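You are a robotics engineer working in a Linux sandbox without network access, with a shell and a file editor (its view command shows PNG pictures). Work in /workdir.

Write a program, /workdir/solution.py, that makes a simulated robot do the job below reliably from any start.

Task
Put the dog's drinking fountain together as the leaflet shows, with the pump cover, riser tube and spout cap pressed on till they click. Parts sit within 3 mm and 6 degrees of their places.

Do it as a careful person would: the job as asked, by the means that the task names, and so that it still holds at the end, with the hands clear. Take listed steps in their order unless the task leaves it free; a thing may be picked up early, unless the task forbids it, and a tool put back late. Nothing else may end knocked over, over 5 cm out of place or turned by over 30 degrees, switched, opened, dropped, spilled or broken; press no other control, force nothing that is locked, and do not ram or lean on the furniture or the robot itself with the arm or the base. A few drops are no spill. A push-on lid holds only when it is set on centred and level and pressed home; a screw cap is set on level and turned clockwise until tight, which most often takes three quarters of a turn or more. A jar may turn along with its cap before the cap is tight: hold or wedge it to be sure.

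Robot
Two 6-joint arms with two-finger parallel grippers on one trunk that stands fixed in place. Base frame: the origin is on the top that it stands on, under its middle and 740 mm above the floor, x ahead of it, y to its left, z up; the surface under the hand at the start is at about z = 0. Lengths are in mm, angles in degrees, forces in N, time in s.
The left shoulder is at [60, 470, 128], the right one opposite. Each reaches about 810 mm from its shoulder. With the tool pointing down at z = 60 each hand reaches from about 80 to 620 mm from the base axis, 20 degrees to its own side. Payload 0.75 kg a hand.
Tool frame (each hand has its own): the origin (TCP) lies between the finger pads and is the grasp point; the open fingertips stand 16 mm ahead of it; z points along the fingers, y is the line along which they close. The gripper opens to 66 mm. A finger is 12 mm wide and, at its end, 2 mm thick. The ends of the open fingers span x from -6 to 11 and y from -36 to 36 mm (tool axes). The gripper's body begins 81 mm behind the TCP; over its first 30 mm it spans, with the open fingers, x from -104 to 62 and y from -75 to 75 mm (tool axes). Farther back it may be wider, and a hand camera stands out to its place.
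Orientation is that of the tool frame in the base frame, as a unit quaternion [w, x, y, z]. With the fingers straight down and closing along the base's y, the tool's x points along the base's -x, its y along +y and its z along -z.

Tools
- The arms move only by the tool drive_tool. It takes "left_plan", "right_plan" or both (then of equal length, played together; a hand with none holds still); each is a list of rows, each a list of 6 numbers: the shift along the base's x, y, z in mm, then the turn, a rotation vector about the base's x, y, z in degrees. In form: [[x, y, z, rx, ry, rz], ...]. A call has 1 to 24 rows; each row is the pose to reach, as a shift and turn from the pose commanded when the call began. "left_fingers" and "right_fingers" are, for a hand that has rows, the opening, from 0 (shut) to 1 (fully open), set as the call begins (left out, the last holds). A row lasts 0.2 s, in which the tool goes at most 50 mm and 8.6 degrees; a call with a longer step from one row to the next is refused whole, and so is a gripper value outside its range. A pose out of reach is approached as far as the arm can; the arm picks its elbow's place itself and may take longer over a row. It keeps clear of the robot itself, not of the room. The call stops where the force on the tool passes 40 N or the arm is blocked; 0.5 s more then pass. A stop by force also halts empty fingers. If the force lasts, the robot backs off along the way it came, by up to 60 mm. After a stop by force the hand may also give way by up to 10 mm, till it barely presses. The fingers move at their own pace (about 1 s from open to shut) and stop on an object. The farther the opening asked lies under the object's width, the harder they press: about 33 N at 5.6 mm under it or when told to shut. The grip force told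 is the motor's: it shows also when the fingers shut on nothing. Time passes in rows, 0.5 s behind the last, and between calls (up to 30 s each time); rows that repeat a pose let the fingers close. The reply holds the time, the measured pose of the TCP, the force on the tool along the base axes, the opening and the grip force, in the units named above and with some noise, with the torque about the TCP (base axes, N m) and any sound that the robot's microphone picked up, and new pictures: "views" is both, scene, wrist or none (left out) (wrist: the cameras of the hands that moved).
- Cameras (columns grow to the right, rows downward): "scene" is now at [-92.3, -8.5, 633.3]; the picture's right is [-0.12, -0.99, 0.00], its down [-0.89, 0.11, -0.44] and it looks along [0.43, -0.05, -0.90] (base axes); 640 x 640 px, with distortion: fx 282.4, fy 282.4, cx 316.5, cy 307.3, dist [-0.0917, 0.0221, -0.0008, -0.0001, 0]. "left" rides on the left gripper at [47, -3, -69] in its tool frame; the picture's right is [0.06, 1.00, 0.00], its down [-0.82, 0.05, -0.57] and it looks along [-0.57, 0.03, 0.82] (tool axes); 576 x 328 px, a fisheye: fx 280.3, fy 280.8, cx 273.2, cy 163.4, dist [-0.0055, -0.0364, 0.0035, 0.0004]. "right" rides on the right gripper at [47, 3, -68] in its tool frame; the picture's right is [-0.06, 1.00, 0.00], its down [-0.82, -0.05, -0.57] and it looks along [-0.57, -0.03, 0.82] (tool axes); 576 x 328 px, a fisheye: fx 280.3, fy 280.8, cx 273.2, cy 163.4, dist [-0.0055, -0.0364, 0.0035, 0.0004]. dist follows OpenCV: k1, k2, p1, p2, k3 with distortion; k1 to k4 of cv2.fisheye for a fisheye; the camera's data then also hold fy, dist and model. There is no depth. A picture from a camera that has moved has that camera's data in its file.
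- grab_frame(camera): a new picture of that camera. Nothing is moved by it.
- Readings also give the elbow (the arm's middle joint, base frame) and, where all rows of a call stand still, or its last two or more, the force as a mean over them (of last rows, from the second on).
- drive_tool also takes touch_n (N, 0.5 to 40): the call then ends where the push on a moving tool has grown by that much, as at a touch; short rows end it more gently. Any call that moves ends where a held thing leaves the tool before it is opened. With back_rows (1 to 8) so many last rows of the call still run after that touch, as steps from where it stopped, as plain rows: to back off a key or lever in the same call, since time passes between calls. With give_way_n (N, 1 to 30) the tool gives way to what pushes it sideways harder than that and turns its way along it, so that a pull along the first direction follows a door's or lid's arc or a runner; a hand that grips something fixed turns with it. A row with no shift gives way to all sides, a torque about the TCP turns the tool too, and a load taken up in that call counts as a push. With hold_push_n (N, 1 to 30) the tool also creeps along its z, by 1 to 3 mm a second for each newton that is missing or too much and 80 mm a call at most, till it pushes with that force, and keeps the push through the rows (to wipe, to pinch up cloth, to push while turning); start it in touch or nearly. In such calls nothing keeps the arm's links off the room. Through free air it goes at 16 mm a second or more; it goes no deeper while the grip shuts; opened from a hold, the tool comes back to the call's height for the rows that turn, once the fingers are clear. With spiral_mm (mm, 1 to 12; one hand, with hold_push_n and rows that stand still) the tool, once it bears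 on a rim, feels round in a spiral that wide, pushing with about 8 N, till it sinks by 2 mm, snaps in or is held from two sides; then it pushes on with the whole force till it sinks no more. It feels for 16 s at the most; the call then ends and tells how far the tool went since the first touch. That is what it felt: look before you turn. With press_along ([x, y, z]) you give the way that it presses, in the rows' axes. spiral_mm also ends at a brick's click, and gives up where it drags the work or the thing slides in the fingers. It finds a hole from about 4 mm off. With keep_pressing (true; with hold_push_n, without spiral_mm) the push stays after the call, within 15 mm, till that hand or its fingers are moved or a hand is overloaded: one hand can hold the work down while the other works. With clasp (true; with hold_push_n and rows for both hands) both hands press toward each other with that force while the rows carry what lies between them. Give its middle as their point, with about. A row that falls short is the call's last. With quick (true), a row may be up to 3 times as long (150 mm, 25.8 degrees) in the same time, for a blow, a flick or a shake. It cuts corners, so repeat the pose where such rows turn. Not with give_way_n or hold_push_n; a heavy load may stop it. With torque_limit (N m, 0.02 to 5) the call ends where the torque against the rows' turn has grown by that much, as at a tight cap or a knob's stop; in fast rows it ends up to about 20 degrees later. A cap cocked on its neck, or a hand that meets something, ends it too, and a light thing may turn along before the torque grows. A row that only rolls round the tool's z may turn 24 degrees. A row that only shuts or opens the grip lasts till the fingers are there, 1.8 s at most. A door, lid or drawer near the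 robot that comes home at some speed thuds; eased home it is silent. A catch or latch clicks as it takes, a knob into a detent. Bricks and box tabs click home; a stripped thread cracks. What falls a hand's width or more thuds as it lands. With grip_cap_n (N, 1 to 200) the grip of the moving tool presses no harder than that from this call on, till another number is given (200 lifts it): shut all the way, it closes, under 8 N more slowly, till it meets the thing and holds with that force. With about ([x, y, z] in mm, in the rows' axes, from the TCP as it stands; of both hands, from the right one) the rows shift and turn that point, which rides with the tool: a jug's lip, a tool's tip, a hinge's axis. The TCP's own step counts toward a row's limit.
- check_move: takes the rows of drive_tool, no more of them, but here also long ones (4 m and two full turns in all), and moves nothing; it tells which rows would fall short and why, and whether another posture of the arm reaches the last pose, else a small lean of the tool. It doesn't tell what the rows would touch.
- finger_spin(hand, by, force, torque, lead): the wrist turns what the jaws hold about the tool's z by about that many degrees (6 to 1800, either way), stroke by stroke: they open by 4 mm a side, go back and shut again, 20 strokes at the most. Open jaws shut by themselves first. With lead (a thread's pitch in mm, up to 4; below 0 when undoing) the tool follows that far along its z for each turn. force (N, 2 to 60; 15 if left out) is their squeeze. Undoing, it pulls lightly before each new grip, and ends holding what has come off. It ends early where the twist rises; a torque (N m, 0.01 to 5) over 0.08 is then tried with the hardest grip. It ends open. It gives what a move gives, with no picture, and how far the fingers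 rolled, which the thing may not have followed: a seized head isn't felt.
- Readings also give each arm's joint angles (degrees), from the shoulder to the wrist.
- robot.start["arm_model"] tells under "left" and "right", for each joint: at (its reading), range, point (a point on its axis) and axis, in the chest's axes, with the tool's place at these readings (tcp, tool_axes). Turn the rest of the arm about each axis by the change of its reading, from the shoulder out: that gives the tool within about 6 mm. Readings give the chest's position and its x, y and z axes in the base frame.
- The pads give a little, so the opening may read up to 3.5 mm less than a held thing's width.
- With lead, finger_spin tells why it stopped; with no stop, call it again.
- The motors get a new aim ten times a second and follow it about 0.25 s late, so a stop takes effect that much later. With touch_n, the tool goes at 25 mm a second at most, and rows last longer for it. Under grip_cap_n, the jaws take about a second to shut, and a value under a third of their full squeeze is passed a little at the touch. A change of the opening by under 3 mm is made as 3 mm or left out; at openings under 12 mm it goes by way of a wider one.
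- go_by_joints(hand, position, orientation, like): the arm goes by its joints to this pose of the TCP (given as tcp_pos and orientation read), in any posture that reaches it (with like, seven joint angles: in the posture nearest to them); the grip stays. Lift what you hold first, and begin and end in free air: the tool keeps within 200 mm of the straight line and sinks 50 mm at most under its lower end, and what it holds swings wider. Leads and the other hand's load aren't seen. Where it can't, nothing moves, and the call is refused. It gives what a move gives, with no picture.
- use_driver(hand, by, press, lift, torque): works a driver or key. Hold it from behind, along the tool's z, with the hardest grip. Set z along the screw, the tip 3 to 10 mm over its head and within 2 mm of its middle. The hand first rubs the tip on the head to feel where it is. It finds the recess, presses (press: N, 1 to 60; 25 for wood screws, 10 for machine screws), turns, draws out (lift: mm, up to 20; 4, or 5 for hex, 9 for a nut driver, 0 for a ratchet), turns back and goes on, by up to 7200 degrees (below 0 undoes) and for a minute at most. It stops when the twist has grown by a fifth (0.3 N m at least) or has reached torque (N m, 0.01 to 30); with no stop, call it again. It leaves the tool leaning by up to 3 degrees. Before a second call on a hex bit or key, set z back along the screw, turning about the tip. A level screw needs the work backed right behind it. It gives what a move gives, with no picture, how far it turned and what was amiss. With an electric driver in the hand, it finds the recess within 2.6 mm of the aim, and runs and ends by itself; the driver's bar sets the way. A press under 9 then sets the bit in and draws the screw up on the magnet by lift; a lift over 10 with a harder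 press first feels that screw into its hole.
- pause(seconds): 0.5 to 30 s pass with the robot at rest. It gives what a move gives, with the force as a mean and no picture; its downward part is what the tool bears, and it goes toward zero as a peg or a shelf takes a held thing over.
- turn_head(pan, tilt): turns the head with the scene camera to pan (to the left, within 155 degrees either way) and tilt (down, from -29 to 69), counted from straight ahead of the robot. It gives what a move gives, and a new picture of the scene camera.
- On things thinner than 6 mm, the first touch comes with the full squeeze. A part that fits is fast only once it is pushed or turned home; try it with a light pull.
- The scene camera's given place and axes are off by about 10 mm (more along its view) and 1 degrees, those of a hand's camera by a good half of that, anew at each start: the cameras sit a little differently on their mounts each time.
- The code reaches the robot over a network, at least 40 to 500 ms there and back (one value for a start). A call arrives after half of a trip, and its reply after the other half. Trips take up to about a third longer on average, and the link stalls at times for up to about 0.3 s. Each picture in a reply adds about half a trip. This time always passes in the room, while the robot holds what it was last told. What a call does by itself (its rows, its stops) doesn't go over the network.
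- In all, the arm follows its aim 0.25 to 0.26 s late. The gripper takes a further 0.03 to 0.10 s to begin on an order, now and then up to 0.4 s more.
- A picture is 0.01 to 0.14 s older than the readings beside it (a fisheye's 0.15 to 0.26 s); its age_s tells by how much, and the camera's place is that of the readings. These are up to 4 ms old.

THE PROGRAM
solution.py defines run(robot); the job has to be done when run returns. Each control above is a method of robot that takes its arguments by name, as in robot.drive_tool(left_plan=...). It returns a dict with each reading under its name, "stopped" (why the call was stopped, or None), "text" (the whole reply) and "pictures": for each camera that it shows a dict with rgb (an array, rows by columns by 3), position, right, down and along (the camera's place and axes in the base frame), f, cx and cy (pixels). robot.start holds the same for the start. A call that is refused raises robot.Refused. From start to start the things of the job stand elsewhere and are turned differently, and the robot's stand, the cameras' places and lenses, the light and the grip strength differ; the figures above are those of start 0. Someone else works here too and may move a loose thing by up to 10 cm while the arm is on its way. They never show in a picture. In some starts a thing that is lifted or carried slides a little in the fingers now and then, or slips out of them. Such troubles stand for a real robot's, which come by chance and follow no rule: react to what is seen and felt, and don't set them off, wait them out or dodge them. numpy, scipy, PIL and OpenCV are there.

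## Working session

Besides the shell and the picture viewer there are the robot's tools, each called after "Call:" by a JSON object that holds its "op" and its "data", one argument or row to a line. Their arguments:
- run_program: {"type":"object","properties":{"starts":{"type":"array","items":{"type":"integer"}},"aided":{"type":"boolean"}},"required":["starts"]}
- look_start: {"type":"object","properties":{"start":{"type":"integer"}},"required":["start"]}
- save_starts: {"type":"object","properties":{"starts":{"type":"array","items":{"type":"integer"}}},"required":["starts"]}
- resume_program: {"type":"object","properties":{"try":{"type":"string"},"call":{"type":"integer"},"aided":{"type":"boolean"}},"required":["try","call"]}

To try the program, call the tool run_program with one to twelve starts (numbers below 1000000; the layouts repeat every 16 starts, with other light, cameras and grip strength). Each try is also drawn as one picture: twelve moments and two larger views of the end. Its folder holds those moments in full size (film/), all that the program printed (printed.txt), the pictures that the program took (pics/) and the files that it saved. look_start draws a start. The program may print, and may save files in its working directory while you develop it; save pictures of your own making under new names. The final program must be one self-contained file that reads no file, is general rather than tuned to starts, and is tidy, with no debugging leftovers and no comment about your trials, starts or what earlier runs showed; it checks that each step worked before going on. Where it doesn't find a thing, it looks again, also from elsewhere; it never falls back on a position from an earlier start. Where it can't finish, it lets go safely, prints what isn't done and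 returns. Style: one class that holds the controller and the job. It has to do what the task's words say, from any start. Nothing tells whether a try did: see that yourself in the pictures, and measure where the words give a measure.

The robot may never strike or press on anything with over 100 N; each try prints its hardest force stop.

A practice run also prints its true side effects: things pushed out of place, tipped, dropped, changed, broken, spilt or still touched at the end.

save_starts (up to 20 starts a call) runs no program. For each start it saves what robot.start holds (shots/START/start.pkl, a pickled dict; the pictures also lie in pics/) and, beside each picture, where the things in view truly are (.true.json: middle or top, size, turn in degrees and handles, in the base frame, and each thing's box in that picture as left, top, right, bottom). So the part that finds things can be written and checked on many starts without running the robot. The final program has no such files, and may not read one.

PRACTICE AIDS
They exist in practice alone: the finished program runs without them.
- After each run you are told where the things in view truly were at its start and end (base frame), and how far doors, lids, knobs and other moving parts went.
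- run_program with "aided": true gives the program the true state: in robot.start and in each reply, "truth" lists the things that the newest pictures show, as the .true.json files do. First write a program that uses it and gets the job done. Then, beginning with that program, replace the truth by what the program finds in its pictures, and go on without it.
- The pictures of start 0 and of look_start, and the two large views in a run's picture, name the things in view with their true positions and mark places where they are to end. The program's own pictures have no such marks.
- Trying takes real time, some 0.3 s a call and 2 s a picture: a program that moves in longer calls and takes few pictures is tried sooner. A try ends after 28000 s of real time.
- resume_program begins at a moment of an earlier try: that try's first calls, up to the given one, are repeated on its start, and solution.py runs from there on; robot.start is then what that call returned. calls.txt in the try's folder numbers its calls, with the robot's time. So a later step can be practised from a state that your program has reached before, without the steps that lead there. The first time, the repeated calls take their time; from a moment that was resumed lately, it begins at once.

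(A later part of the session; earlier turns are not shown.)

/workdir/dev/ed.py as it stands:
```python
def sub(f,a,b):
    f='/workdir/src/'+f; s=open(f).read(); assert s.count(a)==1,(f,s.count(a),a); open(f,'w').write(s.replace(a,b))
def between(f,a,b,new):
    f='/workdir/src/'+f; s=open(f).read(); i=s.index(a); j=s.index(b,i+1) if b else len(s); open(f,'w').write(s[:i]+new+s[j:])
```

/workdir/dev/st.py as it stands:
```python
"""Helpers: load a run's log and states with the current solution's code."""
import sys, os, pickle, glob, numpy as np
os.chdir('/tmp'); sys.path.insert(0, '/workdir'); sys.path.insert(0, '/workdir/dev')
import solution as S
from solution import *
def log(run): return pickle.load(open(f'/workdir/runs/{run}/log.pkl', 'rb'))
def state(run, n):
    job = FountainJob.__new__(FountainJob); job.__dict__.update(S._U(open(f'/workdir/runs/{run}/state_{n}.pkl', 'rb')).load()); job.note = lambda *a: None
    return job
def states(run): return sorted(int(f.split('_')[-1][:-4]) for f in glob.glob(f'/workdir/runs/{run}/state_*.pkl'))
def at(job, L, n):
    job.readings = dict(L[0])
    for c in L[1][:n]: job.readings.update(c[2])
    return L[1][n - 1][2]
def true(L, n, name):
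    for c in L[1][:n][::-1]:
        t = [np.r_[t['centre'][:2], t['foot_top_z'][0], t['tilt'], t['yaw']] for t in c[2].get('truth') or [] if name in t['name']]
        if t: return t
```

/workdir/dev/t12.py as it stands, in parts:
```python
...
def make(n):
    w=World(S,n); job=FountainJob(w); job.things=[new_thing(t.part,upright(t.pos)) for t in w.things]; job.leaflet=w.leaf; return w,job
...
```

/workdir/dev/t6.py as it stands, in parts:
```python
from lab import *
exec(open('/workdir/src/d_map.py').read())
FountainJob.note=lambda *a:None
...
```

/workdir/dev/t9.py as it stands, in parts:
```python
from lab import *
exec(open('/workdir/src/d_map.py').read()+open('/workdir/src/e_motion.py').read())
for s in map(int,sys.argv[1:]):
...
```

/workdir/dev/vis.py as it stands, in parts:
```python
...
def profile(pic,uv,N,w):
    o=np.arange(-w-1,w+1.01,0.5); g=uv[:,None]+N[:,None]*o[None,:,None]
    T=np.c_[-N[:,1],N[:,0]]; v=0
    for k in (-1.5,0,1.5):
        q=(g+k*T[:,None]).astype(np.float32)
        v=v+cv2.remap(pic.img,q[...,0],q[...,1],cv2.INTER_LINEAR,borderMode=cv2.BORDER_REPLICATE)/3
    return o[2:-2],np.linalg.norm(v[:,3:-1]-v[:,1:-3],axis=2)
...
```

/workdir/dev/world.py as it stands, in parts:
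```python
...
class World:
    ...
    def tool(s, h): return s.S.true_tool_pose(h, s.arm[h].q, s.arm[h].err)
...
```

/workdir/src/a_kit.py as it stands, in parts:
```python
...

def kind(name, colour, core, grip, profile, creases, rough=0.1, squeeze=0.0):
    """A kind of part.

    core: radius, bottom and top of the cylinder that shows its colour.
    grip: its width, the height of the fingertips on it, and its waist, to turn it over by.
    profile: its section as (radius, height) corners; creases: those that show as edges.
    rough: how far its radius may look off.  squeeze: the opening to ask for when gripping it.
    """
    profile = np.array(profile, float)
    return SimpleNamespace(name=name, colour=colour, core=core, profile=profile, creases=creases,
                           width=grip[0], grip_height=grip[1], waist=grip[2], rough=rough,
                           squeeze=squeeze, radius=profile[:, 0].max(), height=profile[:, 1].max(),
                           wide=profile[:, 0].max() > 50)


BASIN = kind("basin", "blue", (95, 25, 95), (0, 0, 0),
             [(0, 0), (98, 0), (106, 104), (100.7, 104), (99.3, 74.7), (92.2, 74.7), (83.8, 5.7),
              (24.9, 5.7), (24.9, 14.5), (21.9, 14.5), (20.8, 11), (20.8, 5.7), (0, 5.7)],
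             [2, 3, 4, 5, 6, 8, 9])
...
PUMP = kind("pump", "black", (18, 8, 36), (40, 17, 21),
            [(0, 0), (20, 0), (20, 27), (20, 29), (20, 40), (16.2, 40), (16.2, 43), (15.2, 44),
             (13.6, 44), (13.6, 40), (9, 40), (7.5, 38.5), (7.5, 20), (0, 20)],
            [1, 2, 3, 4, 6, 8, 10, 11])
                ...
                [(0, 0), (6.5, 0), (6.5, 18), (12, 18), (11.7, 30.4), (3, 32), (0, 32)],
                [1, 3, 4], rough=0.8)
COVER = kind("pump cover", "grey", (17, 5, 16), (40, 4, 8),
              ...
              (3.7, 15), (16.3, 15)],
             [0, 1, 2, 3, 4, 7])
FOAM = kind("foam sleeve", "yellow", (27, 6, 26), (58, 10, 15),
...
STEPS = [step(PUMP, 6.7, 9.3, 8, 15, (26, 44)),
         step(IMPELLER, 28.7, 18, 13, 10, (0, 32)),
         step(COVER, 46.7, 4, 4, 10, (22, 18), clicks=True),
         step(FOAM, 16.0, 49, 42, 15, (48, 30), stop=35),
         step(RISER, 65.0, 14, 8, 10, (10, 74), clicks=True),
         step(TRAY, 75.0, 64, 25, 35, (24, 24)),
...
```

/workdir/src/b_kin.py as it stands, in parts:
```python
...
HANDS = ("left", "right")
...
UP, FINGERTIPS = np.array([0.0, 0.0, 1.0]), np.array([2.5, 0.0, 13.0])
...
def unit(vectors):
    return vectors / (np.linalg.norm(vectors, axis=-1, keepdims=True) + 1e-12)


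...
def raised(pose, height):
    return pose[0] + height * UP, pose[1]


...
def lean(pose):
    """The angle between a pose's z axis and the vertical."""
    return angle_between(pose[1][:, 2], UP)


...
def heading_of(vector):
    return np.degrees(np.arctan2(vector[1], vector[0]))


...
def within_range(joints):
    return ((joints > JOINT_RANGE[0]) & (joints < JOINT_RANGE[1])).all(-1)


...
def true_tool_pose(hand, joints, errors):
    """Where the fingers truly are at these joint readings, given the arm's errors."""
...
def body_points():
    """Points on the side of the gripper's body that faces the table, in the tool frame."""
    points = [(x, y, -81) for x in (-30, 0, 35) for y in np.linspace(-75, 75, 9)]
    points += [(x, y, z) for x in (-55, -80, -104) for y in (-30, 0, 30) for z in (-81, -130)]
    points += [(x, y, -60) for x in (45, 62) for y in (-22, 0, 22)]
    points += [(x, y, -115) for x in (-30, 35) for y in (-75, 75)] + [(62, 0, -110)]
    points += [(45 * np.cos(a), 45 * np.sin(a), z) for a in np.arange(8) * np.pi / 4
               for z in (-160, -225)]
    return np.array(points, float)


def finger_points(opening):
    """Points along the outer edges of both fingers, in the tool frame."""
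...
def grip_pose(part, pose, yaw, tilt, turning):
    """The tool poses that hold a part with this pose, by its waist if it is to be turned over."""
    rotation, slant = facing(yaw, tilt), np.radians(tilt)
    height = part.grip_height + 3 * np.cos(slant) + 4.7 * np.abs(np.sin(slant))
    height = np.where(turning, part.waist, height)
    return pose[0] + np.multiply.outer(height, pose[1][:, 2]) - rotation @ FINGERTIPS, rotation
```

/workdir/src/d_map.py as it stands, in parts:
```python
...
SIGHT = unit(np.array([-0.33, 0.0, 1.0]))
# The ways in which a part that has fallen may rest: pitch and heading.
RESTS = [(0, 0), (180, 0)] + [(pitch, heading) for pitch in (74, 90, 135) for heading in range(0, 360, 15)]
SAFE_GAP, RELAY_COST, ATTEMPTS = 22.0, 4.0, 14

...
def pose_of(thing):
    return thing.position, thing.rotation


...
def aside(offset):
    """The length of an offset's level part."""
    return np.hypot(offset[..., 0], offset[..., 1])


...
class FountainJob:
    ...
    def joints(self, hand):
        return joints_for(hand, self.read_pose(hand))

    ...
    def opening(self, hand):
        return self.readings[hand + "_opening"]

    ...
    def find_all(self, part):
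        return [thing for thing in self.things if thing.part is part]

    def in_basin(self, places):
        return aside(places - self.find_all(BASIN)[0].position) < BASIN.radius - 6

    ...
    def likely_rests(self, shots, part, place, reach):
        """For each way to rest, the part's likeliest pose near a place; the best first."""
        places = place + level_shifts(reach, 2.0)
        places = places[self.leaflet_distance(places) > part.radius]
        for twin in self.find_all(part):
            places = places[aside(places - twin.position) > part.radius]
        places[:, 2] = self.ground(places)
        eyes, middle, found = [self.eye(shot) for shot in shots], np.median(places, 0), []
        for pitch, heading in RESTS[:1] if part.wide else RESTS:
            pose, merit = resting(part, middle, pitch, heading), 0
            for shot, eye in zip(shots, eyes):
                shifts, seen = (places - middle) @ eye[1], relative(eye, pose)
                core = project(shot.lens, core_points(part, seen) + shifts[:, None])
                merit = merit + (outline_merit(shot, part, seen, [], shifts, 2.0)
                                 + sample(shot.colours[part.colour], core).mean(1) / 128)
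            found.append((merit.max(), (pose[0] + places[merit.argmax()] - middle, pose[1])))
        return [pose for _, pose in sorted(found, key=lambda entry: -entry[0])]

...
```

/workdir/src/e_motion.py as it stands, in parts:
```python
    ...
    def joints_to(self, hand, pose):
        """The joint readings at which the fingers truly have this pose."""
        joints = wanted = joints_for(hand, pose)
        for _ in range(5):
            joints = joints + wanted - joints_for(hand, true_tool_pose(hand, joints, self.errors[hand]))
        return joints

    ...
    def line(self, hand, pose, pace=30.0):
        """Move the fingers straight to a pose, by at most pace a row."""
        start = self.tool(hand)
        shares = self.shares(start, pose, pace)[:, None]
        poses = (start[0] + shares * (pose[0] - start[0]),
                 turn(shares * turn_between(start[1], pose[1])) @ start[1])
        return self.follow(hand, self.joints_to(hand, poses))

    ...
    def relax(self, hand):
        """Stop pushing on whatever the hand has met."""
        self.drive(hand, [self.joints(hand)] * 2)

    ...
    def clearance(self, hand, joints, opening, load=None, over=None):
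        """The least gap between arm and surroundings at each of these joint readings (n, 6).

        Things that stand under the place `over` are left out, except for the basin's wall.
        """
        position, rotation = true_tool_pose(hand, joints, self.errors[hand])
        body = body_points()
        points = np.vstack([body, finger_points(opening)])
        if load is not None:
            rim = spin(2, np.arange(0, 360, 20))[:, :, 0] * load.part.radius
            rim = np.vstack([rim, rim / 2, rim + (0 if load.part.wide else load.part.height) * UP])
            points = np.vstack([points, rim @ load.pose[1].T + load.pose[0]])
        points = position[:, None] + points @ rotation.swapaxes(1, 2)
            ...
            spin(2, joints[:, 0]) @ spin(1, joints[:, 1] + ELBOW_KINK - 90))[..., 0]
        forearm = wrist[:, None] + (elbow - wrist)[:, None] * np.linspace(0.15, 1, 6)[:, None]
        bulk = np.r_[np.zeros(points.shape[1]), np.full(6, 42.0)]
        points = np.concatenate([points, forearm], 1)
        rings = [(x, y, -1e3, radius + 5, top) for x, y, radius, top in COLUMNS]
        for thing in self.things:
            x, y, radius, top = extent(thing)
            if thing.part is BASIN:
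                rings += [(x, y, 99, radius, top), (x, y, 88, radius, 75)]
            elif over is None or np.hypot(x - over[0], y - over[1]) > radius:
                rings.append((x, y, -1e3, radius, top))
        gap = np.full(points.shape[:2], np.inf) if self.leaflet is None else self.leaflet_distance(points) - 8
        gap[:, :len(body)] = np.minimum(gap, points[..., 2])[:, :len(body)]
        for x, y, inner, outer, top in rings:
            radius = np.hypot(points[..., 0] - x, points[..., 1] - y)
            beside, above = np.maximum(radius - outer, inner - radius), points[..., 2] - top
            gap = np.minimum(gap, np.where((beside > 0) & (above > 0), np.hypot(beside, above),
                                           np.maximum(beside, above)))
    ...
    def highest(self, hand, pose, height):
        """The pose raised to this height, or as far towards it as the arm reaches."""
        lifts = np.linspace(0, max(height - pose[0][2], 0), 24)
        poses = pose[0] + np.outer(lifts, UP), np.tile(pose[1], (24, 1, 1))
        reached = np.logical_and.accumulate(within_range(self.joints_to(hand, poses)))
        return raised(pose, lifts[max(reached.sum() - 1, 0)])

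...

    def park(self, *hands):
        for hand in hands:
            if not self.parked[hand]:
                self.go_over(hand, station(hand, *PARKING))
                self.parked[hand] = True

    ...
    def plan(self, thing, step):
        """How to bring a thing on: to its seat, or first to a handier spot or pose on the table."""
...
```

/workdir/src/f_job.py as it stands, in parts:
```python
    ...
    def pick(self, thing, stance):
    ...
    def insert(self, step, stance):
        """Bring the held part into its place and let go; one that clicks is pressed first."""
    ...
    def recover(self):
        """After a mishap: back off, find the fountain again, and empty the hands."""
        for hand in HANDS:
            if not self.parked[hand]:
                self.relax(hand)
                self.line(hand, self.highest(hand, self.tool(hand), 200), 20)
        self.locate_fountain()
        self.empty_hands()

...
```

View /workdir/runs/014_start32/film.png

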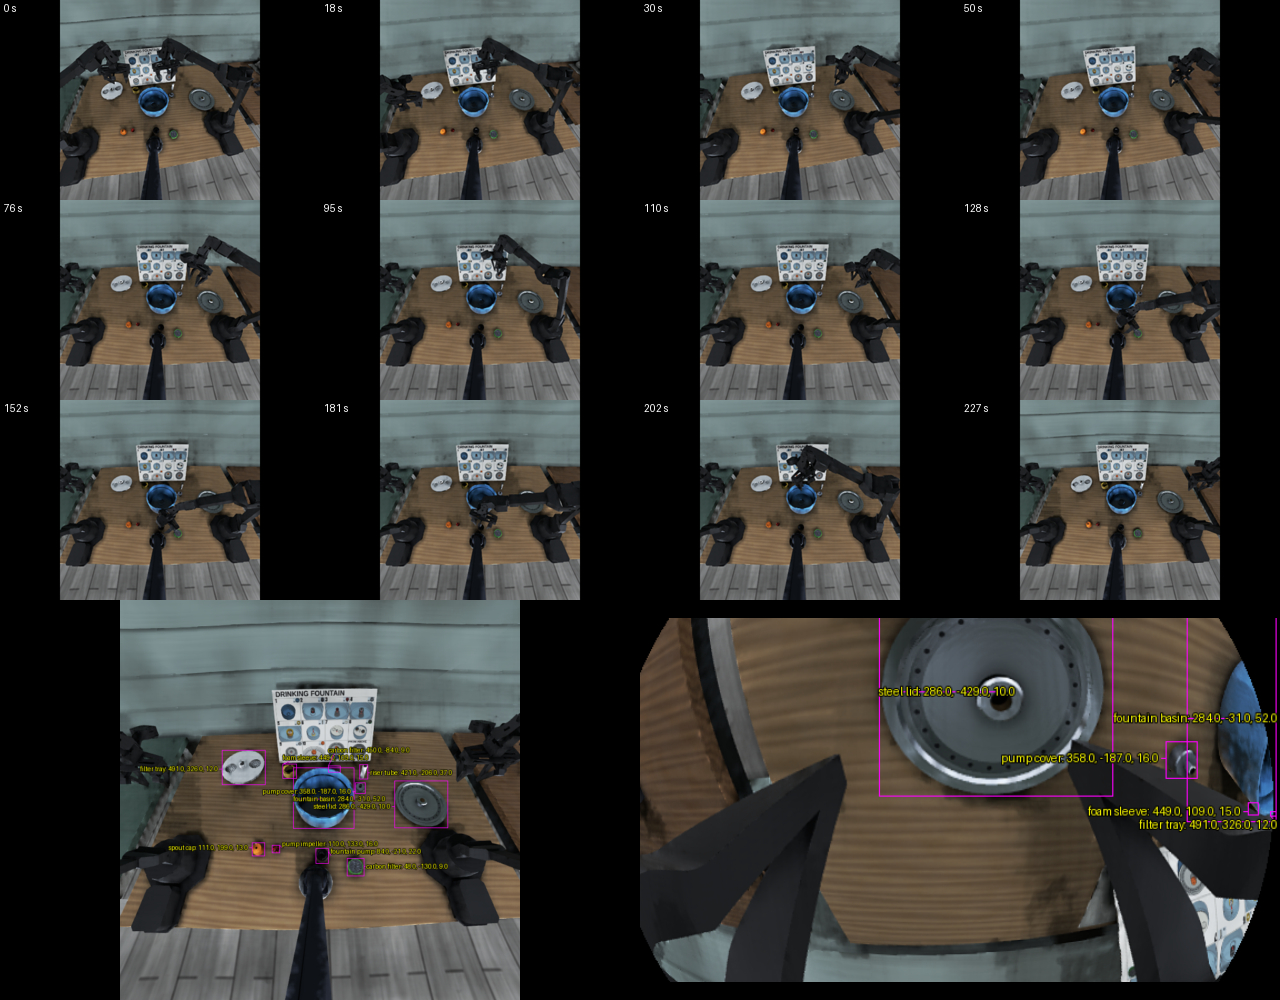

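```bash
cd /workdir; cat > /tmp/a32.py <<'EOF'
import sys; sys.path.insert(0,'/workdir/dev')
from st import *
L=log('014_start32'); job=state('014_start32',29)
print([(t.part.name,t.position) for t in job.things]); print(job.errors['right'])
def detail(hand,op):
    j=job.joints(hand)[None]; p,R=true_tool_pose(hand,j,job.errors[hand]); body=body_points(); P=p[0]+np.vstack([body,finger_points(op)])@R[0].T
    loc=np.vstack([body,finger_points(op)])
    b=job.find_all(BASIN)[0].position
    r=aside(P-b); g=np.where(P[:,2]>104,np.hypot(np.maximum(r-106,0),P[:,2]-104),r-106); i=g.argmin()
    rp=aside(P); k=rp.argmin()
    return f"basin {g[i]:.0f} {loc[i]} pole r {rp[k]:.0f} z {P[k,2]:.0f} {loc[k]}"
for n in list(range(30,40))+list(range(48,64))+list(range(100,114))+list(range(122,132)):
    r=at(job,L,n); T=job.tool('right')
    print(n, T[0], 'yaw',round(heading_of(-T[1][:,0])), 'tilt',round(180-lean(T)), 'F',np.array(r['right_force']),'M',np.round(r['right_moment'],2).tolist(), detail('right',job.opening('right')))
EOF
python3 /tmp/a32.py
```

```text
[('basin', array([283.2, -27.3,   0. ])), ('filter tray', array([491.3, 329.8,  -0. ])), ('steel lid', array([ 285.5, -426.8,   -0. ])), ('spout cap', array([110.4, 203. ,  -0. ])), ('impeller', array([109.1, 137. ,   0. ])), ('foam sleeve', array([449.8, 112.2,  -0. ])), ('carbon filter', array([449.5, -81.3,   0. ])), ('carbon filter', array([  45.3, -127.1,   -0. ])), ('riser tube', array([ 420.3, -204.3,    0. ])), ('pump cover', array([ 357.1, -185.2,    0. ])), ('pump', array([ 81.5, -17.6,  -0. ]))]
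[-0.4  0.4  0.2  1.1  0.7 -7.5 -0.3 -0.4  0.   1.6  1.   0.2  0.2 -0.1  0.9  0.7  0.2 -0.2  0.1 -0.3]
30 [ 247.  -465.9  219.6] yaw 7 tilt 2 F [3.7 0.3 1.6] M [0.06, 0.09, 0.04] basin 315 [-2.1 35.8 16. ] pole r 448 z 304 [ 35.  75. -81.]
31 [ 248.2 -466.6  247.9] yaw 8 tilt 2 F [-5.1  0.3 -5.7] M [-0.02, -0.26, 0.0] basin 326 [-2.1 35.8 16. ] pole r 450 z 332 [ 35.  75. -81.]
32 [ 269.9 -197.3  267.3] yaw 101 tilt 21 F [-7.9 -6.  -6.2] M [0.1, -0.2, -0.08] basin 149 [ -2.1 -35.8  16. ] pole r 276 z 378 [-104.   30.  -81.]
33 [ 90.  -16.3 242.5] yaw 174 tilt 35 F [ -4.4 -11.4  -4.8] M [0.1, -0.15, -0.13] basin 151 [ 62. -22. -60.] pole r 53 z 369 [-104.    0.  -81.]
34 [ 86.5 -19.2  75.9] yaw 175 tilt 35 F [1.4 0.8 9.6] M [-0.18, -0.83, -0.02] basin 6 [ 62.   0. -60.] pole r 51 z 202 [-104.    0.  -81.]
35 [ 86.5 -19.1  75.9] yaw 175 tilt 35 F [ 1.   0.8 10.1] M [-0.23, -0.91, -0.04] basin 6 [ 62.   0. -60.] pole r 51 z 202 [-104.    0.  -81.]
36 [ 86.8 -15.7  75.7] yaw 174 tilt 35 F [-0.6 -0.1 30.9] M [-0.16, -2.77, -0.63] basin 6 [ 62.   0. -60.] pole r 50 z 202 [-104.    0.  -81.]
37 [ 86.8 -15.6  75.7] yaw 174 tilt 35 F [-0.3 -1.2 30.1] M [-0.21, -2.8, -0.6] basin 6 [ 62.   0. -60.] pole r 50 z 202 [-104.    0.  -81.]
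38 [ 86.9 -15.3  75.6] yaw 174 tilt 35 F [-0.8 -1.1 17.4] M [-0.08, -1.58, -0.56] basin 6 [ 62.   0. -60.] pole r 50 z 202 [-104.    0.  -81.]
39 [ 88.5 -15.8 181.8] yaw 175 tilt 35 F [ 0.2  2.7 -5.1] M [0.24, 0.0, -0.14] basin 91 [ 62.   0. -60.] pole r 52 z 308 [-104.    0.  -81.]
48 [ 85.3 -23.  227.7] yaw 124 tilt 35 F [-2.1 -9.2 -2.8] M [-0.14, -0.07, 0.05] basin 125 [  7.2 -36.1  16. ] pole r 40 z 354 [-104.   30.  -81.]
49 [ 84.2 -27.   77.3] yaw 124 tilt 35 F [0.5 1.4 3.8] M [-0.21, 0.04, 0.23] basin 13 [ 21.6 -64.6 -53. ] pole r 39 z 203 [-104.   30.  -81.]
50 [ 84.1 -27.1  77.1] yaw 124 tilt 34 F [0.7 0.4 4.5] M [-0.21, 0.02, 0.19] basin 13 [ 21.6 -64.6 -53. ] pole r 39 z 203 [-104.   30.  -81.]
51 [ 83.  -25.8  59. ] yaw 126 tilt 35 F [-0.6  2.3  4.1] M [-0.19, 0.04, 0.21] basin 1 [ 35. -75. -81.] pole r 38 z 185 [-104.   30.  -81.]
52 [ 83.6 -24.9  53.7] yaw 125 tilt 35 F [0.1 1.8 4.8] M [-0.18, 0.08, 0.24] basin -10 [ 35. -75. -81.] pole r 38 z 180 [-104.   30.  -81.]
53 [ 83.2 -23.5  49.1] yaw 125 tilt 35 F [0.4 0.7 5.2] M [-0.16, -0.06, 0.19] basin -9 [ 35. -75. -81.] pole r 37 z 175 [-104.   30.  -81.]
54 [ 82.4 -23.2  47.6] yaw 126 tilt 35 F [-1.7 -0.3  7.6] M [-0.11, -0.22, 0.09] basin -9 [ 35. -75. -81.] pole r 36 z 174 [-104.   30.  -81.]
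55 [ 82.  -23.5  45.9] yaw 126 tilt 35 F [-1.9  0.8  5.5] M [-0.1, -0.33, 0.07] basin -9 [ 35. -75. -81.] pole r 36 z 172 [-104.   30.  -81.]
56 [ 82.  -23.4  45.7] yaw 127 tilt 35 F [-1.8  0.6  6.7] M [-0.16, -0.31, 0.17] basin -9 [ 35. -75. -81.] pole r 36 z 172 [-104.   30.  -81.]
57 [ 80.7 -23.   42.2] yaw 127 tilt 35 F [-3.7 -1.9  7.4] M [0.07, -0.79, -0.23] basin -7 [ 35. -75. -81.] pole r 35 z 168 [-104.   30.  -81.]
58 [ 80.3 -23.3  40.2] yaw 127 tilt 35 F [-4.2 -3.3 12.8] M [0.22, -1.42, -0.6] basin -7 [ 35. -75. -81.] pole r 34 z 166 [-104.   30.  -81.]
59 [ 80.3 -23.   40.2] yaw 127 tilt 35 F [-6.1 -6.2 14.8] M [0.29, -1.63, -0.71] basin -7 [ 35. -75. -81.] pole r 34 z 166 [-104.   30.  -81.]
60 [ 80.2 -22.9  39.8] yaw 127 tilt 35 F [-8.4 -7.9 17.9] M [0.45, -2.06, -1.02] basin -7 [ 35. -75. -81.] pole r 34 z 166 [-104.   30.  -81.]
61 [ 80.1 -23.2  40. ] yaw 128 tilt 36 F [0.5 3.8 2.3] M [0.01, -0.38, 0.09] basin -7 [ 35. -75. -81.] pole r 34 z 166 [-104.   30.  -81.]
62 [ 80.1 -23.3  40. ] yaw 128 tilt 36 F [-0.7  2.1  1.8] M [-0.03, -0.37, 0.05] basin -7 [ 35. -75. -81.] pole r 35 z 166 [-104.   30.  -81.]
63 [ 80.1 -23.3  39.9] yaw 128 tilt 36 F [0.1 2.6 1.9] M [-0.05, -0.39, 0.03] basin -7 [ 35. -75. -81.] pole r 35 z 166 [-104.   30.  -81.]
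100 [ 86.4 -20.  232.5] yaw -20 tilt 14 F [-0.2  1.  -3.9] M [-0.09, -0.13, 0.03] basin 141 [-2.1 35.8 16. ] pole r 44 z 306 [ 62.   0. -60.]
101 [ 86.2 -22.1  79.2] yaw -20 tilt 15 F [0.1 0.7 4.7] M [-0.17, -0.07, 0.07] basin 26 [-104.   30.  -81.] pole r 45 z 153 [ 62.   0. -60.]
102 [ 86.1 -22.2  79. ] yaw -20 tilt 15 F [0.3 1.7 3.6] M [-0.13, -0.07, 0.06] basin 26 [-104.   30.  -81.] pole r 45 z 153 [ 62.   0. -60.]
103 [ 88.3 -21.8  60.4] yaw -20 tilt 15 F [0.4 1.  3.9] M [-0.27, -0.02, 0.1] basin 7 [-104.   30.  -81.] pole r 48 z 135 [ 62.   0. -60.]
104 [ 88.8 -21.4  55.5] yaw -20 tilt 15 F [0.2 2.2 4. ] M [-0.26, 0.01, 0.08] basin 2 [-104.   30.  -81.] pole r 48 z 130 [ 62.   0. -60.]
105 [ 88.9 -21.   49.7] yaw -20 tilt 15 F [-0.6  1.2  2.6] M [-0.27, -0.04, 0.09] basin -36 [-104.   30.  -81.] pole r 48 z 124 [ 62. -22. -60.]
106 [ 88.8 -21.5  45.4] yaw -20 tilt 15 F [0.  2.4 3.6] M [-0.3, -0.01, 0.08] basin -36 [-104.   30.  -81.] pole r 48 z 120 [ 62.   0. -60.]
107 [ 89.4 -21.9  43.4] yaw -20 tilt 15 F [ 0.1 -0.4  2.7] M [-0.18, 0.01, 0.08] basin -36 [-104.   30.  -81.] pole r 49 z 118 [ 62.   0. -60.]
108 [ 89.4 -22.   43.2] yaw -20 tilt 15 F [ 0.7 -1.8  3.8] M [-0.24, 0.04, 0.08] basin -36 [-104.   30.  -81.] pole r 49 z 118 [ 62.   0. -60.]
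109 [ 90.1 -20.7  39.8] yaw -20 tilt 15 F [0.8 0.4 4. ] M [-0.26, 0.01, 0.09] basin -37 [-104.   30.  -81.] pole r 49 z 114 [ 62. -22. -60.]
110 [ 90.7 -19.6  38.6] yaw -21 tilt 15 F [ 1.   0.9 10.8] M [-0.75, -0.86, -0.05] basin -37 [-104.   30.  -81.] pole r 48 z 113 [ 62. -22. -60.]
111 [ 91.2 -18.2  38.6] yaw -21 tilt 15 F [ 0.9  1.5 14.7] M [-0.97, -1.49, -0.18] basin -38 [-104.   30.  -81.] pole r 48 z 112 [ 62. -22. -60.]
112 [ 90.9 -18.3  38.8] yaw -21 tilt 15 F [ 2.2  6.2 17. ] M [-1.25, -1.59, -0.15] basin -37 [-104.   30.  -81.] pole r 48 z 112 [ 62. -22. -60.]
113 [ 91.3 -17.7  38.9] yaw -21 tilt 15 F [1.4 6.  1.1] M [-0.46, -0.27, 0.12] basin -38 [-104.   30.  -81.] pole r 48 z 112 [ 62. -22. -60.]
122 [ 88.9 -28.6 139.3] yaw -50 tilt 28 F [ 3.5 10.9  0.2] M [-0.24, 0.04, 0.16] basin 59 [-104.   30.  -81.] pole r 60 z 222 [ 62. -22. -60.]
123 [ 87.  -25.2  75.9] yaw -50 tilt 30 F [-0.2  2.4  4.8] M [-0.24, 0.02, 0.19] basin 13 [-104.   30.  -81.] pole r 59 z 159 [ 62. -22. -60.]
124 [ 86.9 -25.6  75.3] yaw -50 tilt 30 F [0.3 1.6 4.2] M [-0.19, 0.0, 0.18] basin 13 [-104.   30.  -81.] pole r 59 z 158 [ 62. -22. -60.]
125 [ 88.  -25.   58.8] yaw -50 tilt 30 F [0.  1.6 3.9] M [-0.2, 0.07, 0.21] basin 9 [-30.  75. -81.] pole r 60 z 142 [ 62. -22. -60.]
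126 [ 87.6 -25.6  53.9] yaw -50 tilt 30 F [1.2 0.9 4.2] M [-0.21, 0.04, 0.18] basin 5 [-30.  75. -81.] pole r 60 z 137 [ 62. -22. -60.]
127 [ 88.3 -24.6  51.9] yaw -50 tilt 30 F [-0.3  0.3  8. ] M [0.0, -0.48, -0.1] basin 3 [-30.  75. -81.] pole r 60 z 135 [ 62. -22. -60.]
128 [ 89.  -22.6  51.2] yaw -49 tilt 31 F [-0.2 -4.1 13. ] M [0.26, -1.03, -0.36] basin 3 [-30.  75. -81.] pole r 60 z 134 [ 62. -22. -60.]
129 [ 89.  -22.6  51.2] yaw -49 tilt 31 F [-0.9 -4.5 14.6] M [0.27, -1.25, -0.51] basin 3 [-30.  75. -81.] pole r 60 z 134 [ 62. -22. -60.]
130 [ 89.4 -21.4  50.6] yaw -48 tilt 31 F [-1.3 -6.  19.5] M [0.65, -1.9, -0.84] basin 3 [-30.  75. -81.] pole r 60 z 133 [ 62. -22. -60.]
131 [ 90.  -19.5 156.9] yaw -48 tilt 32 F [ 0.7  1.  -6.5] M [0.25, 0.0, -0.12] basin 69 [-104.   30.  -81.] pole r 61 z 240 [ 62. -22. -60.]
```

```bash
cd /workdir; cat > /tmp/a40.py <<'EOF'
import sys; sys.path.insert(0,'/workdir/dev')
from st import *
L=log('014_start40'); job=state('014_start40',63)
for n in list(range(92,106)):
    r=at(job,L,n); c=L[1][n-1]
    print(n, r['time_s'], {k:(len(v) if isinstance(v,list) else v) for k,v in c[1].items()}, 'L',job.tool('left')[0],'R',job.tool('right')[0], np.array(r['right_force']), r['right_opening'], true(L,n,'impeller'), r.get('heard'))
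ims=[]
for n in (95,103,116,120):
    for k in range(n,n-4,-1):
        p=L[1][k-1][2].get('pictures')
        if p: ims.append(list(p.values())[0]['rgb']); print('pic',k); break
cv2.imwrite('/tmp/m.png',np.vstack([np.hstack(ims[:2]),np.hstack(ims[2:4])])[...,::-1])
L=log('013_start6')
for n in list(range(60,68)):
    r=L[1][n-1][2]; c=L[1][n-1]
    print(n, r['time_s'], {k:(len(v) if isinstance(v,list) else v) for k,v in c[1].items()}, r['left_tcp_pos'],r['right_tcp_pos'], true(L,n,'impeller'))
EOF
python3 /tmp/a40.py
```

```text
92 141.5 {'left_plan': 2} L [119.7 -96.2  38.4] R [ 246.9 -471.6  216.9] [ 0.  -0.2  0.6] 54.1 [array([119., -96.,   0.,   1., 126.])] None
93 142.7 {'left_plan': 2, 'left_fingers': 0.5606060606060606} L [119.4 -94.9  35.5] R [ 246.9 -471.6  216.9] [-0.2  0.1  0.6] 54.1 [array([119., -96.,   0.,   0., 126.])] None
94 144.2 {'left_plan': 5} L [119.3 -93.7  71.6] R [ 246.9 -471.6  216.9] [-0.5  0.4  0.9] 54.1 [array([119., -96.,   0.,   0., 126.])] None
95 145.0 {'left_plan': 1, 'views': 'wrist'} L [119.4 -93.8  72.1] R [ 246.9 -471.6  216.9] [ 0.  -0.5 -0.5] 54.1 [array([119., -96.,   0.,   0., 126.])] None
96 146.4 {'right_plan': 2, 'right_fingers': 0.7121212121212122} L [119.4 -94.   72.9] R [ 246.9 -471.6  216.8] [0.1 0.2 2. ] 47.0 [array([119., -96.,   0.,   0., 126.])] None
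97 147.6 {'left_plan': 3} L [120.  -95.1 116.9] R [ 246.9 -471.7  216.7] [0.9 0.4 1.5] 47.0 [array([119., -96.,   0.,   0., 126.])] None
98 151.7 {'left_plan': 18} L [341.9 349.9 256.9] R [ 246.9 -471.8  216.7] [-0.6 -0.4  0.2] 47.0 [array([119., -96.,   0.,   0., 126.])] None
99 153.9 {'left_plan': 8} L [249.8 465.6 232.9] R [ 246.9 -471.8  216.6] [ 0.  -0.5  0.8] 47.0 [array([119., -96.,   0.,   0., 126.])] None
100 154.8 {'left_plan': 2} L [248.  470.3 221.6] R [ 246.9 -471.8  216.6] [0.2 0.7 1.2] 47.0 [array([119., -96.,   0.,   0., 126.])] None
101 158.8 {'right_plan': 17} L [247.8 470.5 221. ] R [121.2 -94.5 134.5] [-0.7 -8.9 -1.3] 47.0 [array([119., -96.,   0.,   0., 126.])] None
102 160.1 {'right_plan': 4} L [247.8 470.5 220.8] R [120.9 -94.7  76.8] [1.7 2.1 4.5] 47.0 [array([ 113., -153.,   -4.,  108., -173.])] None
103 160.9 {'right_plan': 1, 'views': 'wrist'} L [247.7 470.5 220.7] R [120.9 -94.8  76.6] [0.5 2.  5.4] 47.0 [array([ 112., -159.,   -5.,   90.,  174.])] None
104 161.9 {'right_plan': 2} L [247.7 470.5 220.6] R [120.8 -94.9  76.5] [-0.8 -1.3 -1.1] 47.0 [array([ 112., -159.,   -5.,   90.,  174.])] None
105 164.4 {'right_plan': 10} L [247.8 470.6 220.4] R [121.5 -93.9 200.1] [-1.  -1.  -6.1] 47.0 [array([ 112., -159.,   -5.,   90.,  174.])] None
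pic 95
pic 103
pic 116
pic 120
60 111.2 {'right_plan': 15} [246.8, 470.1, 219.7] [247.9, -460.6, 228.6] [array([435.,  21.,   0.,   0., -97.])]
61 112.2 {'right_plan': 2} [246.7, 470.1, 219.8] [248.6, -463.8, 220.1] [array([435.,  21.,   0.,   0., -97.])]
62 116.5 {'left_plan': 18} [439.5, 31.0, 87.3] [248.4, -463.8, 219.5] [array([435.,  21.,   0.,   0., -97.])]
63 117.3 {'left_plan': 1} [439.7, 30.8, 87.5] [248.4, -463.8, 219.4] [array([435.,  21.,   0.,   0., -97.])]
64 118.3 {'left_plan': 2} [443.2, 33.0, 72.9] [248.3, -463.9, 219.3] [array([432.,  87.,  -1., 122., 112.])]
65 119.1 {'left_plan': 1, 'views': 'wrist'} [443.2, 33.0, 72.7] [248.3, -463.9, 219.2] [array([428., 115.,   0., 180., 105.])]
66 120.0 {'left_plan': 1, 'views': 'wrist'} [443.1, 33.1, 72.5] [248.3, -463.9, 219.1] [array([428., 115.,   0., 180., 105.])]
67 121.3 {'left_plan': 3} [443.3, 33.2, 86.2] [248.2, -464.0, 218.6] [array([428., 115.,   0., 180., 105.])]
```

View /tmp/m.png

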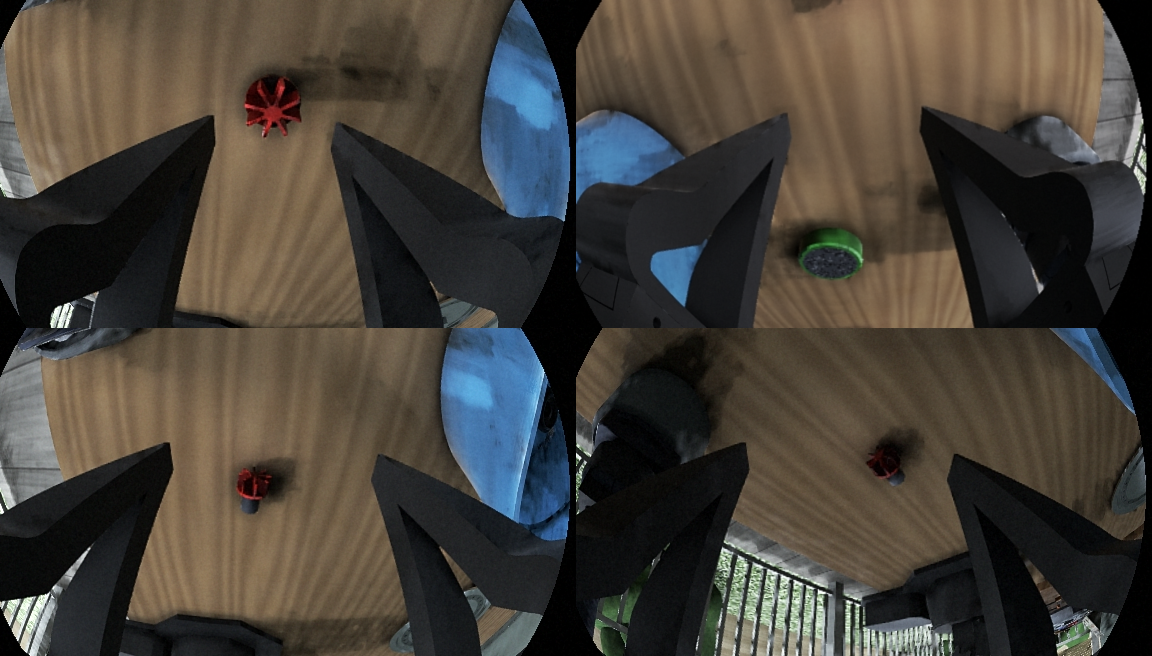

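```bash
cd /workdir/dev; cat t12.py; cat > /tmp/e2.py <<'EOF'
import sys; sys.path.insert(0,'/workdir/dev')
from ed import *
between('b_kin.py','    points = [(x, y, -81) for x in (-30, 0, 35)','    points += [(45 * np.cos(a)','''    points = [(x, y, -81) for x in (-30, -9, 13, 35) for y in np.linspace(-75, 75, 9)]
    points += [(x, y, -81) for x in (-48, -66, -85, -104) for y in (-30, 0, 30)]
    points += [(x, y, z) for x, z in ((45, -60), (62, -60), (62, -76), (62, -93), (62, -110), (-104, -130))
               for y in (-25, 0, 25)]
    points += [(x, y, z) for x in (-30, 35) for y in (-75, 75) for z in (-98, -115)]
''')
sub('e_motion.py','''                rings += [(x, y, 99, radius, top), (x, y, 88, radius, 75)]
''','''                within = 1e3 * self.in_basin(position)[:, None]
                rings += [(x, y, within - 1e3 + 99, radius + within, top), (x, y, within - 1e3 + 88, radius, 75)]
''')
sub('e_motion.py','''        Things that stand under the place `over` are left out, except for the basin's wall.
''','''        Things that stand under the place `over` are left out, except for the basin's wall:
        the whole hand has to be on the fingers' side of it, or above it.
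''')
sub('a_kit.py','def kind(name, colour, core, grip, profile, creases, rough=0.1, squeeze=0.0):','def kind(name, colour, core, grip, profile, creases, rough=0.1, squeeze=0.0, lying=(90,)):')
sub('a_kit.py','''    rough: how far its radius may look off.  squeeze: the opening to ask for when gripping it.
''','''    rough: how far its radius may look off.  squeeze: the opening to ask for when gripping it.
    lying: the pitches at which it may lie on its side.
''')
sub('a_kit.py','''    profile = np.array(profile, float)
''','''    profile = np.array(profile, float)
    rests = [(0, 0), (180, 0)] + [(pitch, heading) for pitch in lying for heading in range(0, 360, 15)]
''')
sub('a_kit.py','wide=profile[:, 0].max() > 50)','wide=profile[:, 0].max() > 50, rests=rests)')
sub('a_kit.py','[1, 3, 4], rough=0.8)','[1, 3, 4], rough=0.8, lying=(74, 90))')
sub('a_kit.py','[0, 1, 2, 3, 4, 7])','[0, 1, 2, 3, 4, 7], lying=(90, 135))')
between('d_map.py','# The ways in which a part that has fallen may rest','SAFE_GAP,','')
sub('d_map.py','RESTS[:1] if part.wide else RESTS','part.rests[:1] if part.wide else part.rests')
sub('f_job.py','''            if not self.parked[hand]:
                self.relax(hand)
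                self.line(hand, self.highest(hand, self.tool(hand), 200), 20)
''','''            if not self.parked[hand]:
                self.back_off(hand)
''')
sub('e_motion.py','''    def park(self, *hands):''','''    def back_off(self, hand):
        """Stop pushing and lift the hand, edging away from the head's pole if that is in the way."""
        self.relax(hand)
        for _ in range(3):
            if self.line(hand, self.highest(hand, self.tool(hand), 200), 20):
                return
            position, rotation = self.tool(hand)
            self.line(hand, (position + 5 * unit(position * [1, 1, 0]) + 3 * UP, rotation))

    def park(self, *hands):''')
EOF
python3 /tmp/e2.py; ./build.sh; time python3 t12.py 2>&1 | tail -190 | cut -c1-170
```

```text
"""Plans for all layouts from the truth."""
import sys,time; sys.path.insert(0,'/workdir/dev')
import os; os.chdir('/tmp'); os.environ['OMP_NUM_THREADS'] = os.environ['OPENBLAS_NUM_THREADS'] = '1'
from world import *
S=load_solution(); globals().update({k:v for k,v in vars(S).items() if not k.startswith('_')}); S.FountainJob.note=lambda *a:None
def make(n):
    w=World(S,n); job=FountainJob(w); job.things=[new_thing(t.part,upright(t.pos)) for t in w.things]; job.leaflet=w.leaf; return w,job
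if __name__=='__main__':
  for n in map(int,sys.argv[1:]):
    w,job=make(n); out=f'{n}: '; t0=time.time(); k=0
    for st in STEPS:
        th=[t for t in job.find_all(st.part) if not t.seated][0]
        if st.part is FILTER: job.pocket=spin(2,n*40+180*k)[:,0]*55; k+=1
        out+=' | '+st.part.name[-4:]
        for _ in range(3):
            try: p=job.plan(th,st)
            except Mishap: out+=' NONE'; job.forget(th); break
            job.forget(th); out+=f" {p.pick.hand[0].upper()}{p.pick.tilt:.0f}"+(f"(c{p.cost:.0f})" if p.cost>3 else '')
            th=new_thing(st.part,p.put.pose,not p.relay); job.things.append(th)
            if not p.relay: break
    print(out,round(time.time()-t0),flush=True)
1913 solution.py
real	0m0.500s
user	0m0.418s
sys	0m0.046s
```

```bash
cd /workdir/dev; (python3 t12.py 0 1 2 3 4 5 6 7 > /tmp/p1.txt &  python3 t12.py 8 9 10 11 12 13 14 15 > /tmp/p2.txt; wait); cat /tmp/p1.txt /tmp/p2.txt
```

```text
0:  | pump R-15(c27) R5 | ller L5 | over R-10(c4) | eeve L0 | tube R0 | tray L5 | lter R0 | lter R-10(c7) |  lid R0 |  cap L5 6
1:  | pump L10(c4) | ller R40(c13) R0 | over L10 | eeve L10(c3) | tube R5 | tray L15 | lter R5 | lter R15(c4) |  lid R0 |  cap L0 R0 8
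2:  | pump R5 | ller L40(c7) R0 | over L0 R0 | eeve L10 R0 | tube R0 | tray L30(c5) | lter R15(c4) R0 | lter R0 |  lid R0 |  cap R10 10
3:  | pump R5 | ller L10 | over L10 | eeve L10(c3) | tube R0 | tray L15 | lter R0 | lter R0(c5) |  lid R0 |  cap L0 R0 5
4:  | pump R5 | ller L0 R0 | over L20(c3) R0 | eeve L0 R0 | tube R0 | tray L20(c3) | lter L15(c6) | lter R0 |  lid R0 |  cap L0 R0 11
5:  | pump R5(c6) | ller R0 | over L0 R0 | eeve L25(c10) R0 | tube R0 | tray L20(c3) | lter R0 | lter R0 |  lid R0 |  cap L0 R0 9
6:  | pump R5 | ller L5 R0 | over L15(c3) R0 | eeve L15 R0 | tube R0 | tray L20(c3) | lter R-5 | lter R0 |  lid R0 |  cap L0 R0 10
7:  | pump L10(c3) R0 | ller L5 R0 | over L10 | eeve R10(c8) | tube R0 | tray L15 | lter R0 | lter R10(c5) |  lid R0 |  cap L0 R0 11
8:  | pump R5 | ller L10 | over L20(c4) R0 | eeve L10(c3) | tube R0 | tray L15 | lter R-10(c6) | lter R0 |  lid R0 |  cap L0 R0 6
9:  | pump R5 | ller L5 R0 | over L0 R0 | eeve R5 | tube R10 | tray L0 R0 | lter R5(c3) | lter R15(c9) |  lid R0 |  cap L0 R0 10
10:  | pump L5 | ller R10 | over L0 | eeve L10(c6) | tube R0 | tray L5 | lter R0 | lter R-10(c3) |  lid R0 |  cap L5 4
11:  | pump L5 | ller L0 | over R10(c9) | eeve L5 | tube R0 | tray L0 | lter R0 | lter R0 |  lid R0 |  cap L0 3
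12:  | pump L0 R5 | ller L0 R0 | over R0 | eeve L0 R0 | tube R0 | tray L20(c3) | lter R0 | lter R0 |  lid R0 |  cap L-15(c3) R0 10
13:  | pump L10(c4) | ller L10 | over L10 | eeve L10(c3) | tube R0 | tray L15 | lter L-5 | lter R20(c15) R0 |  lid R0 |  cap L-5 R0 7
14:  | pump R5 | ller R5 | over L30(c5) R0 | eeve R0 | tube R0 | tray L25(c4) | lter R5 | lter R0 |  lid R0 |  cap L0 R0 7
15:  | pump L10(c5) R5(c3) | ller L5(c3) R-10 | over R10(c12) | eeve L15(c8) | tube R0 | tray L20(c3) | lter R-5(c5) | lter R0(c4) |  lid R0 |  cap R0 10
```

```bash
cd /workdir/dev; cat > /tmp/t15.py <<'EOF'
import sys; sys.path.insert(0,'/workdir/dev')
from t12 import *
np.set_printoptions(linewidth=250,suppress=True,precision=0)
w,job=make(0); th=job.find_all(PUMP)[0]; part=PUMP
yaws=np.arange(0.,360,10); 
for hand in HANDS:
  print(hand); print('    ',' '.join(f'{y:3.0f}' for y in yaws))
  for tilt in np.arange(-60.,61,10):
    tool=grip_pose(part,pose_of(th),yaws,np.full(len(yaws),tilt),False)
    j=job.joints_to(hand,tool); ok=within_range(j)&within_range(job.joints_to(hand,raised(tool,45)))
    g=job.clearance(hand,j,64,over=th.position)
    print(f'{tilt:4.0f}',' '.join(f'{x:3.0f}' if o and x>-15 else '  .' if o else '   ' for x,o in zip(g,ok)))
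p=job.plan(th,STEPS[0]); print(p.pick.yaw,p.pick.tilt,p.pick.cost,p.put)
EOF
python3 /tmp/t15.py
```

```text
left
       0  10  20  30  40  50  60  70  80  90 100 110 120 130 140 150 160 170 180 190 200 210 220 230 240 250 260 270 280 290 300 310 320 330 340 350
 -60   .   .   .   .   .   .                               .   .   .   .   .   .   .   .                                                       .   .
 -50   .   .   .   .   .   .  -7                       .   .   .   .   .   .   .   .   .   .                                                   .   .
 -40   .   .   .   .   .   .  -8 -11 -12           .   .   .   .   .   .   .   .   .   .   .                                               .   .   .
 -30   .   .   .   . -12 -10 -11 -11   .       .   .   .   .   .   .   .   .   .   .   .   .   .   .                                 -13   .   .   .
 -20   .   .   .   .  -2  -8 -12   .   .           .   .   .   .   .   .   .   .   .   .   .   .   .   .   .   . -12  -9  -3  -2  -3 -11   .   .   .
 -10  -9  -9  -9  -9  -5 -13   .   .   .           .   .   .   .   .   .   .   .   .   .   .   .   .   .   .   .   . -15  -6  -3  -8  -9  -9  -9  -9
   0   .   .   .  -8   .   .   .   .               . -12 -14   .   .   .   .   .   .   . -10   .   .   .   .   .   .   .   .  -7   .   .   . -15   .
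  10   .   .   .   .   .   .   .   .              -9  -2 -14   .   .   .   .   .   .   .  -4  -7 -13   .   .   .   .   .   .   .   .   .   .   .   .
  20   .   .   .   .   .   .   .   .              -5  -2 -14   .   . -15   .   .   .   .  -4  -4  -8 -10   .   .   .   .   .   .   .   .   .   .   .
  30   .   .   .   .   .   .                             -12 -10  -7 -13 -12 -10 -13 -10  -7 -12 -10  -9  -9   .   .   .   .   .   .   .   .   .   .
  40   .   .   .   .   .                                           .   .   .   .   .   .   .   .   .  -8  -9 -13           .   .   .   .   .   .   .
  50   .   .   .   .                                                   .   .   .   .   .   .   .   .  -6                       .   .   .   .   .   .
  60   .   .   .                                                       .   .   .   .   .   .   .   .                               .   .   .   .   .
right
       0  10  20  30  40  50  60  70  80  90 100 110 120 130 140 150 160 170 180 190 200 210 220 230 240 250 260 270 280 290 300 310 320 330 340 350
 -60   .   .   .   .                                               .   .   .   .   .   .   .   .                                   .   .   .   .   .
 -50   .   .   .   .   .                                       .   .   .   .   .   .   .   .   .   .                         -13   .   .   .   .   .
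 -40   .   .   .   .   .   .                           .   .   .   .   .   .   .   .   .   .   .   .   . -14          -4  -1 -12   .   .   .   .   .
 -30   .   .   .   . -12 -10 -11 -11   .   .   .   .   .   .   .   .   .   .   .   .   .   .   .   .   .   . -11      -6  -1  -7 -12 -13   .   .   .
 -20   .   .   .   .  -2  -8 -12   .   .   .   .   .   .   .   .   .   .   .   .   .   .   .   .   .   .   .          -9  -3  -2  -3 -11   .   .   .
 -10  -9  -9  -9  -9  -5 -13   .   .   .   .   .   .   .   .   .   .   .   .   .   .   .   .   .   .   .   .         -15  -6  -3  -8  -9  -9  -9  -9
   0   .   .   .  -8   .   .   .   .   .   .   .   . -12 -14   .   .   .   .   .   .   . -10   .   .   .   .               .  -7   .   .   . -15   .
  10   .   .   .   .   .   .   .   .   .   . -15  -9  -2 -14   .   .   .   .   .   .   .  -4  -7 -13   .   .               .   .   .   .   .   .   .
  20   .   .   .   .   .   .   .   .   . -11  -9  -5  -2 -14   .   . -15   .   .   .   .  -4  -4  -8 -10                   .   .   .   .   .   .   .
  30   .   .   .   .   .   .   .   .  -9  -9  -7  -1  -7 -12 -10  -7 -13 -12 -10 -13 -10  -7 -12 -10  -9                   .   .   .   .   .   .   .
  40   .   .   .   .   .   .   . -15          -4  -0 -12   .   .   .   .   .   .   .   .   .   .   .  -8                       .   .   .   .   .   .
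  50   .   .   .   .   .   .   .                     -13   .   .   .   .   .   .   .   .   .   .                                       .   .   .   .
  60   .   .   .   .   .                                   .   .   .   .   .   .   .   .   .                                               .   .   .
300.0 -15.0 24.91085871920272 namespace(cost=np.float64(1.2500008118696342), yaw=np.float64(110.0), tilt=np.float64(-15.0), pose=(array([ -24., -240.,    0.]), array([[1., 0., 0.],
       [0., 1., 0.],
       [0., 0., 1.]])), hand='right', turning=np.False_)
```

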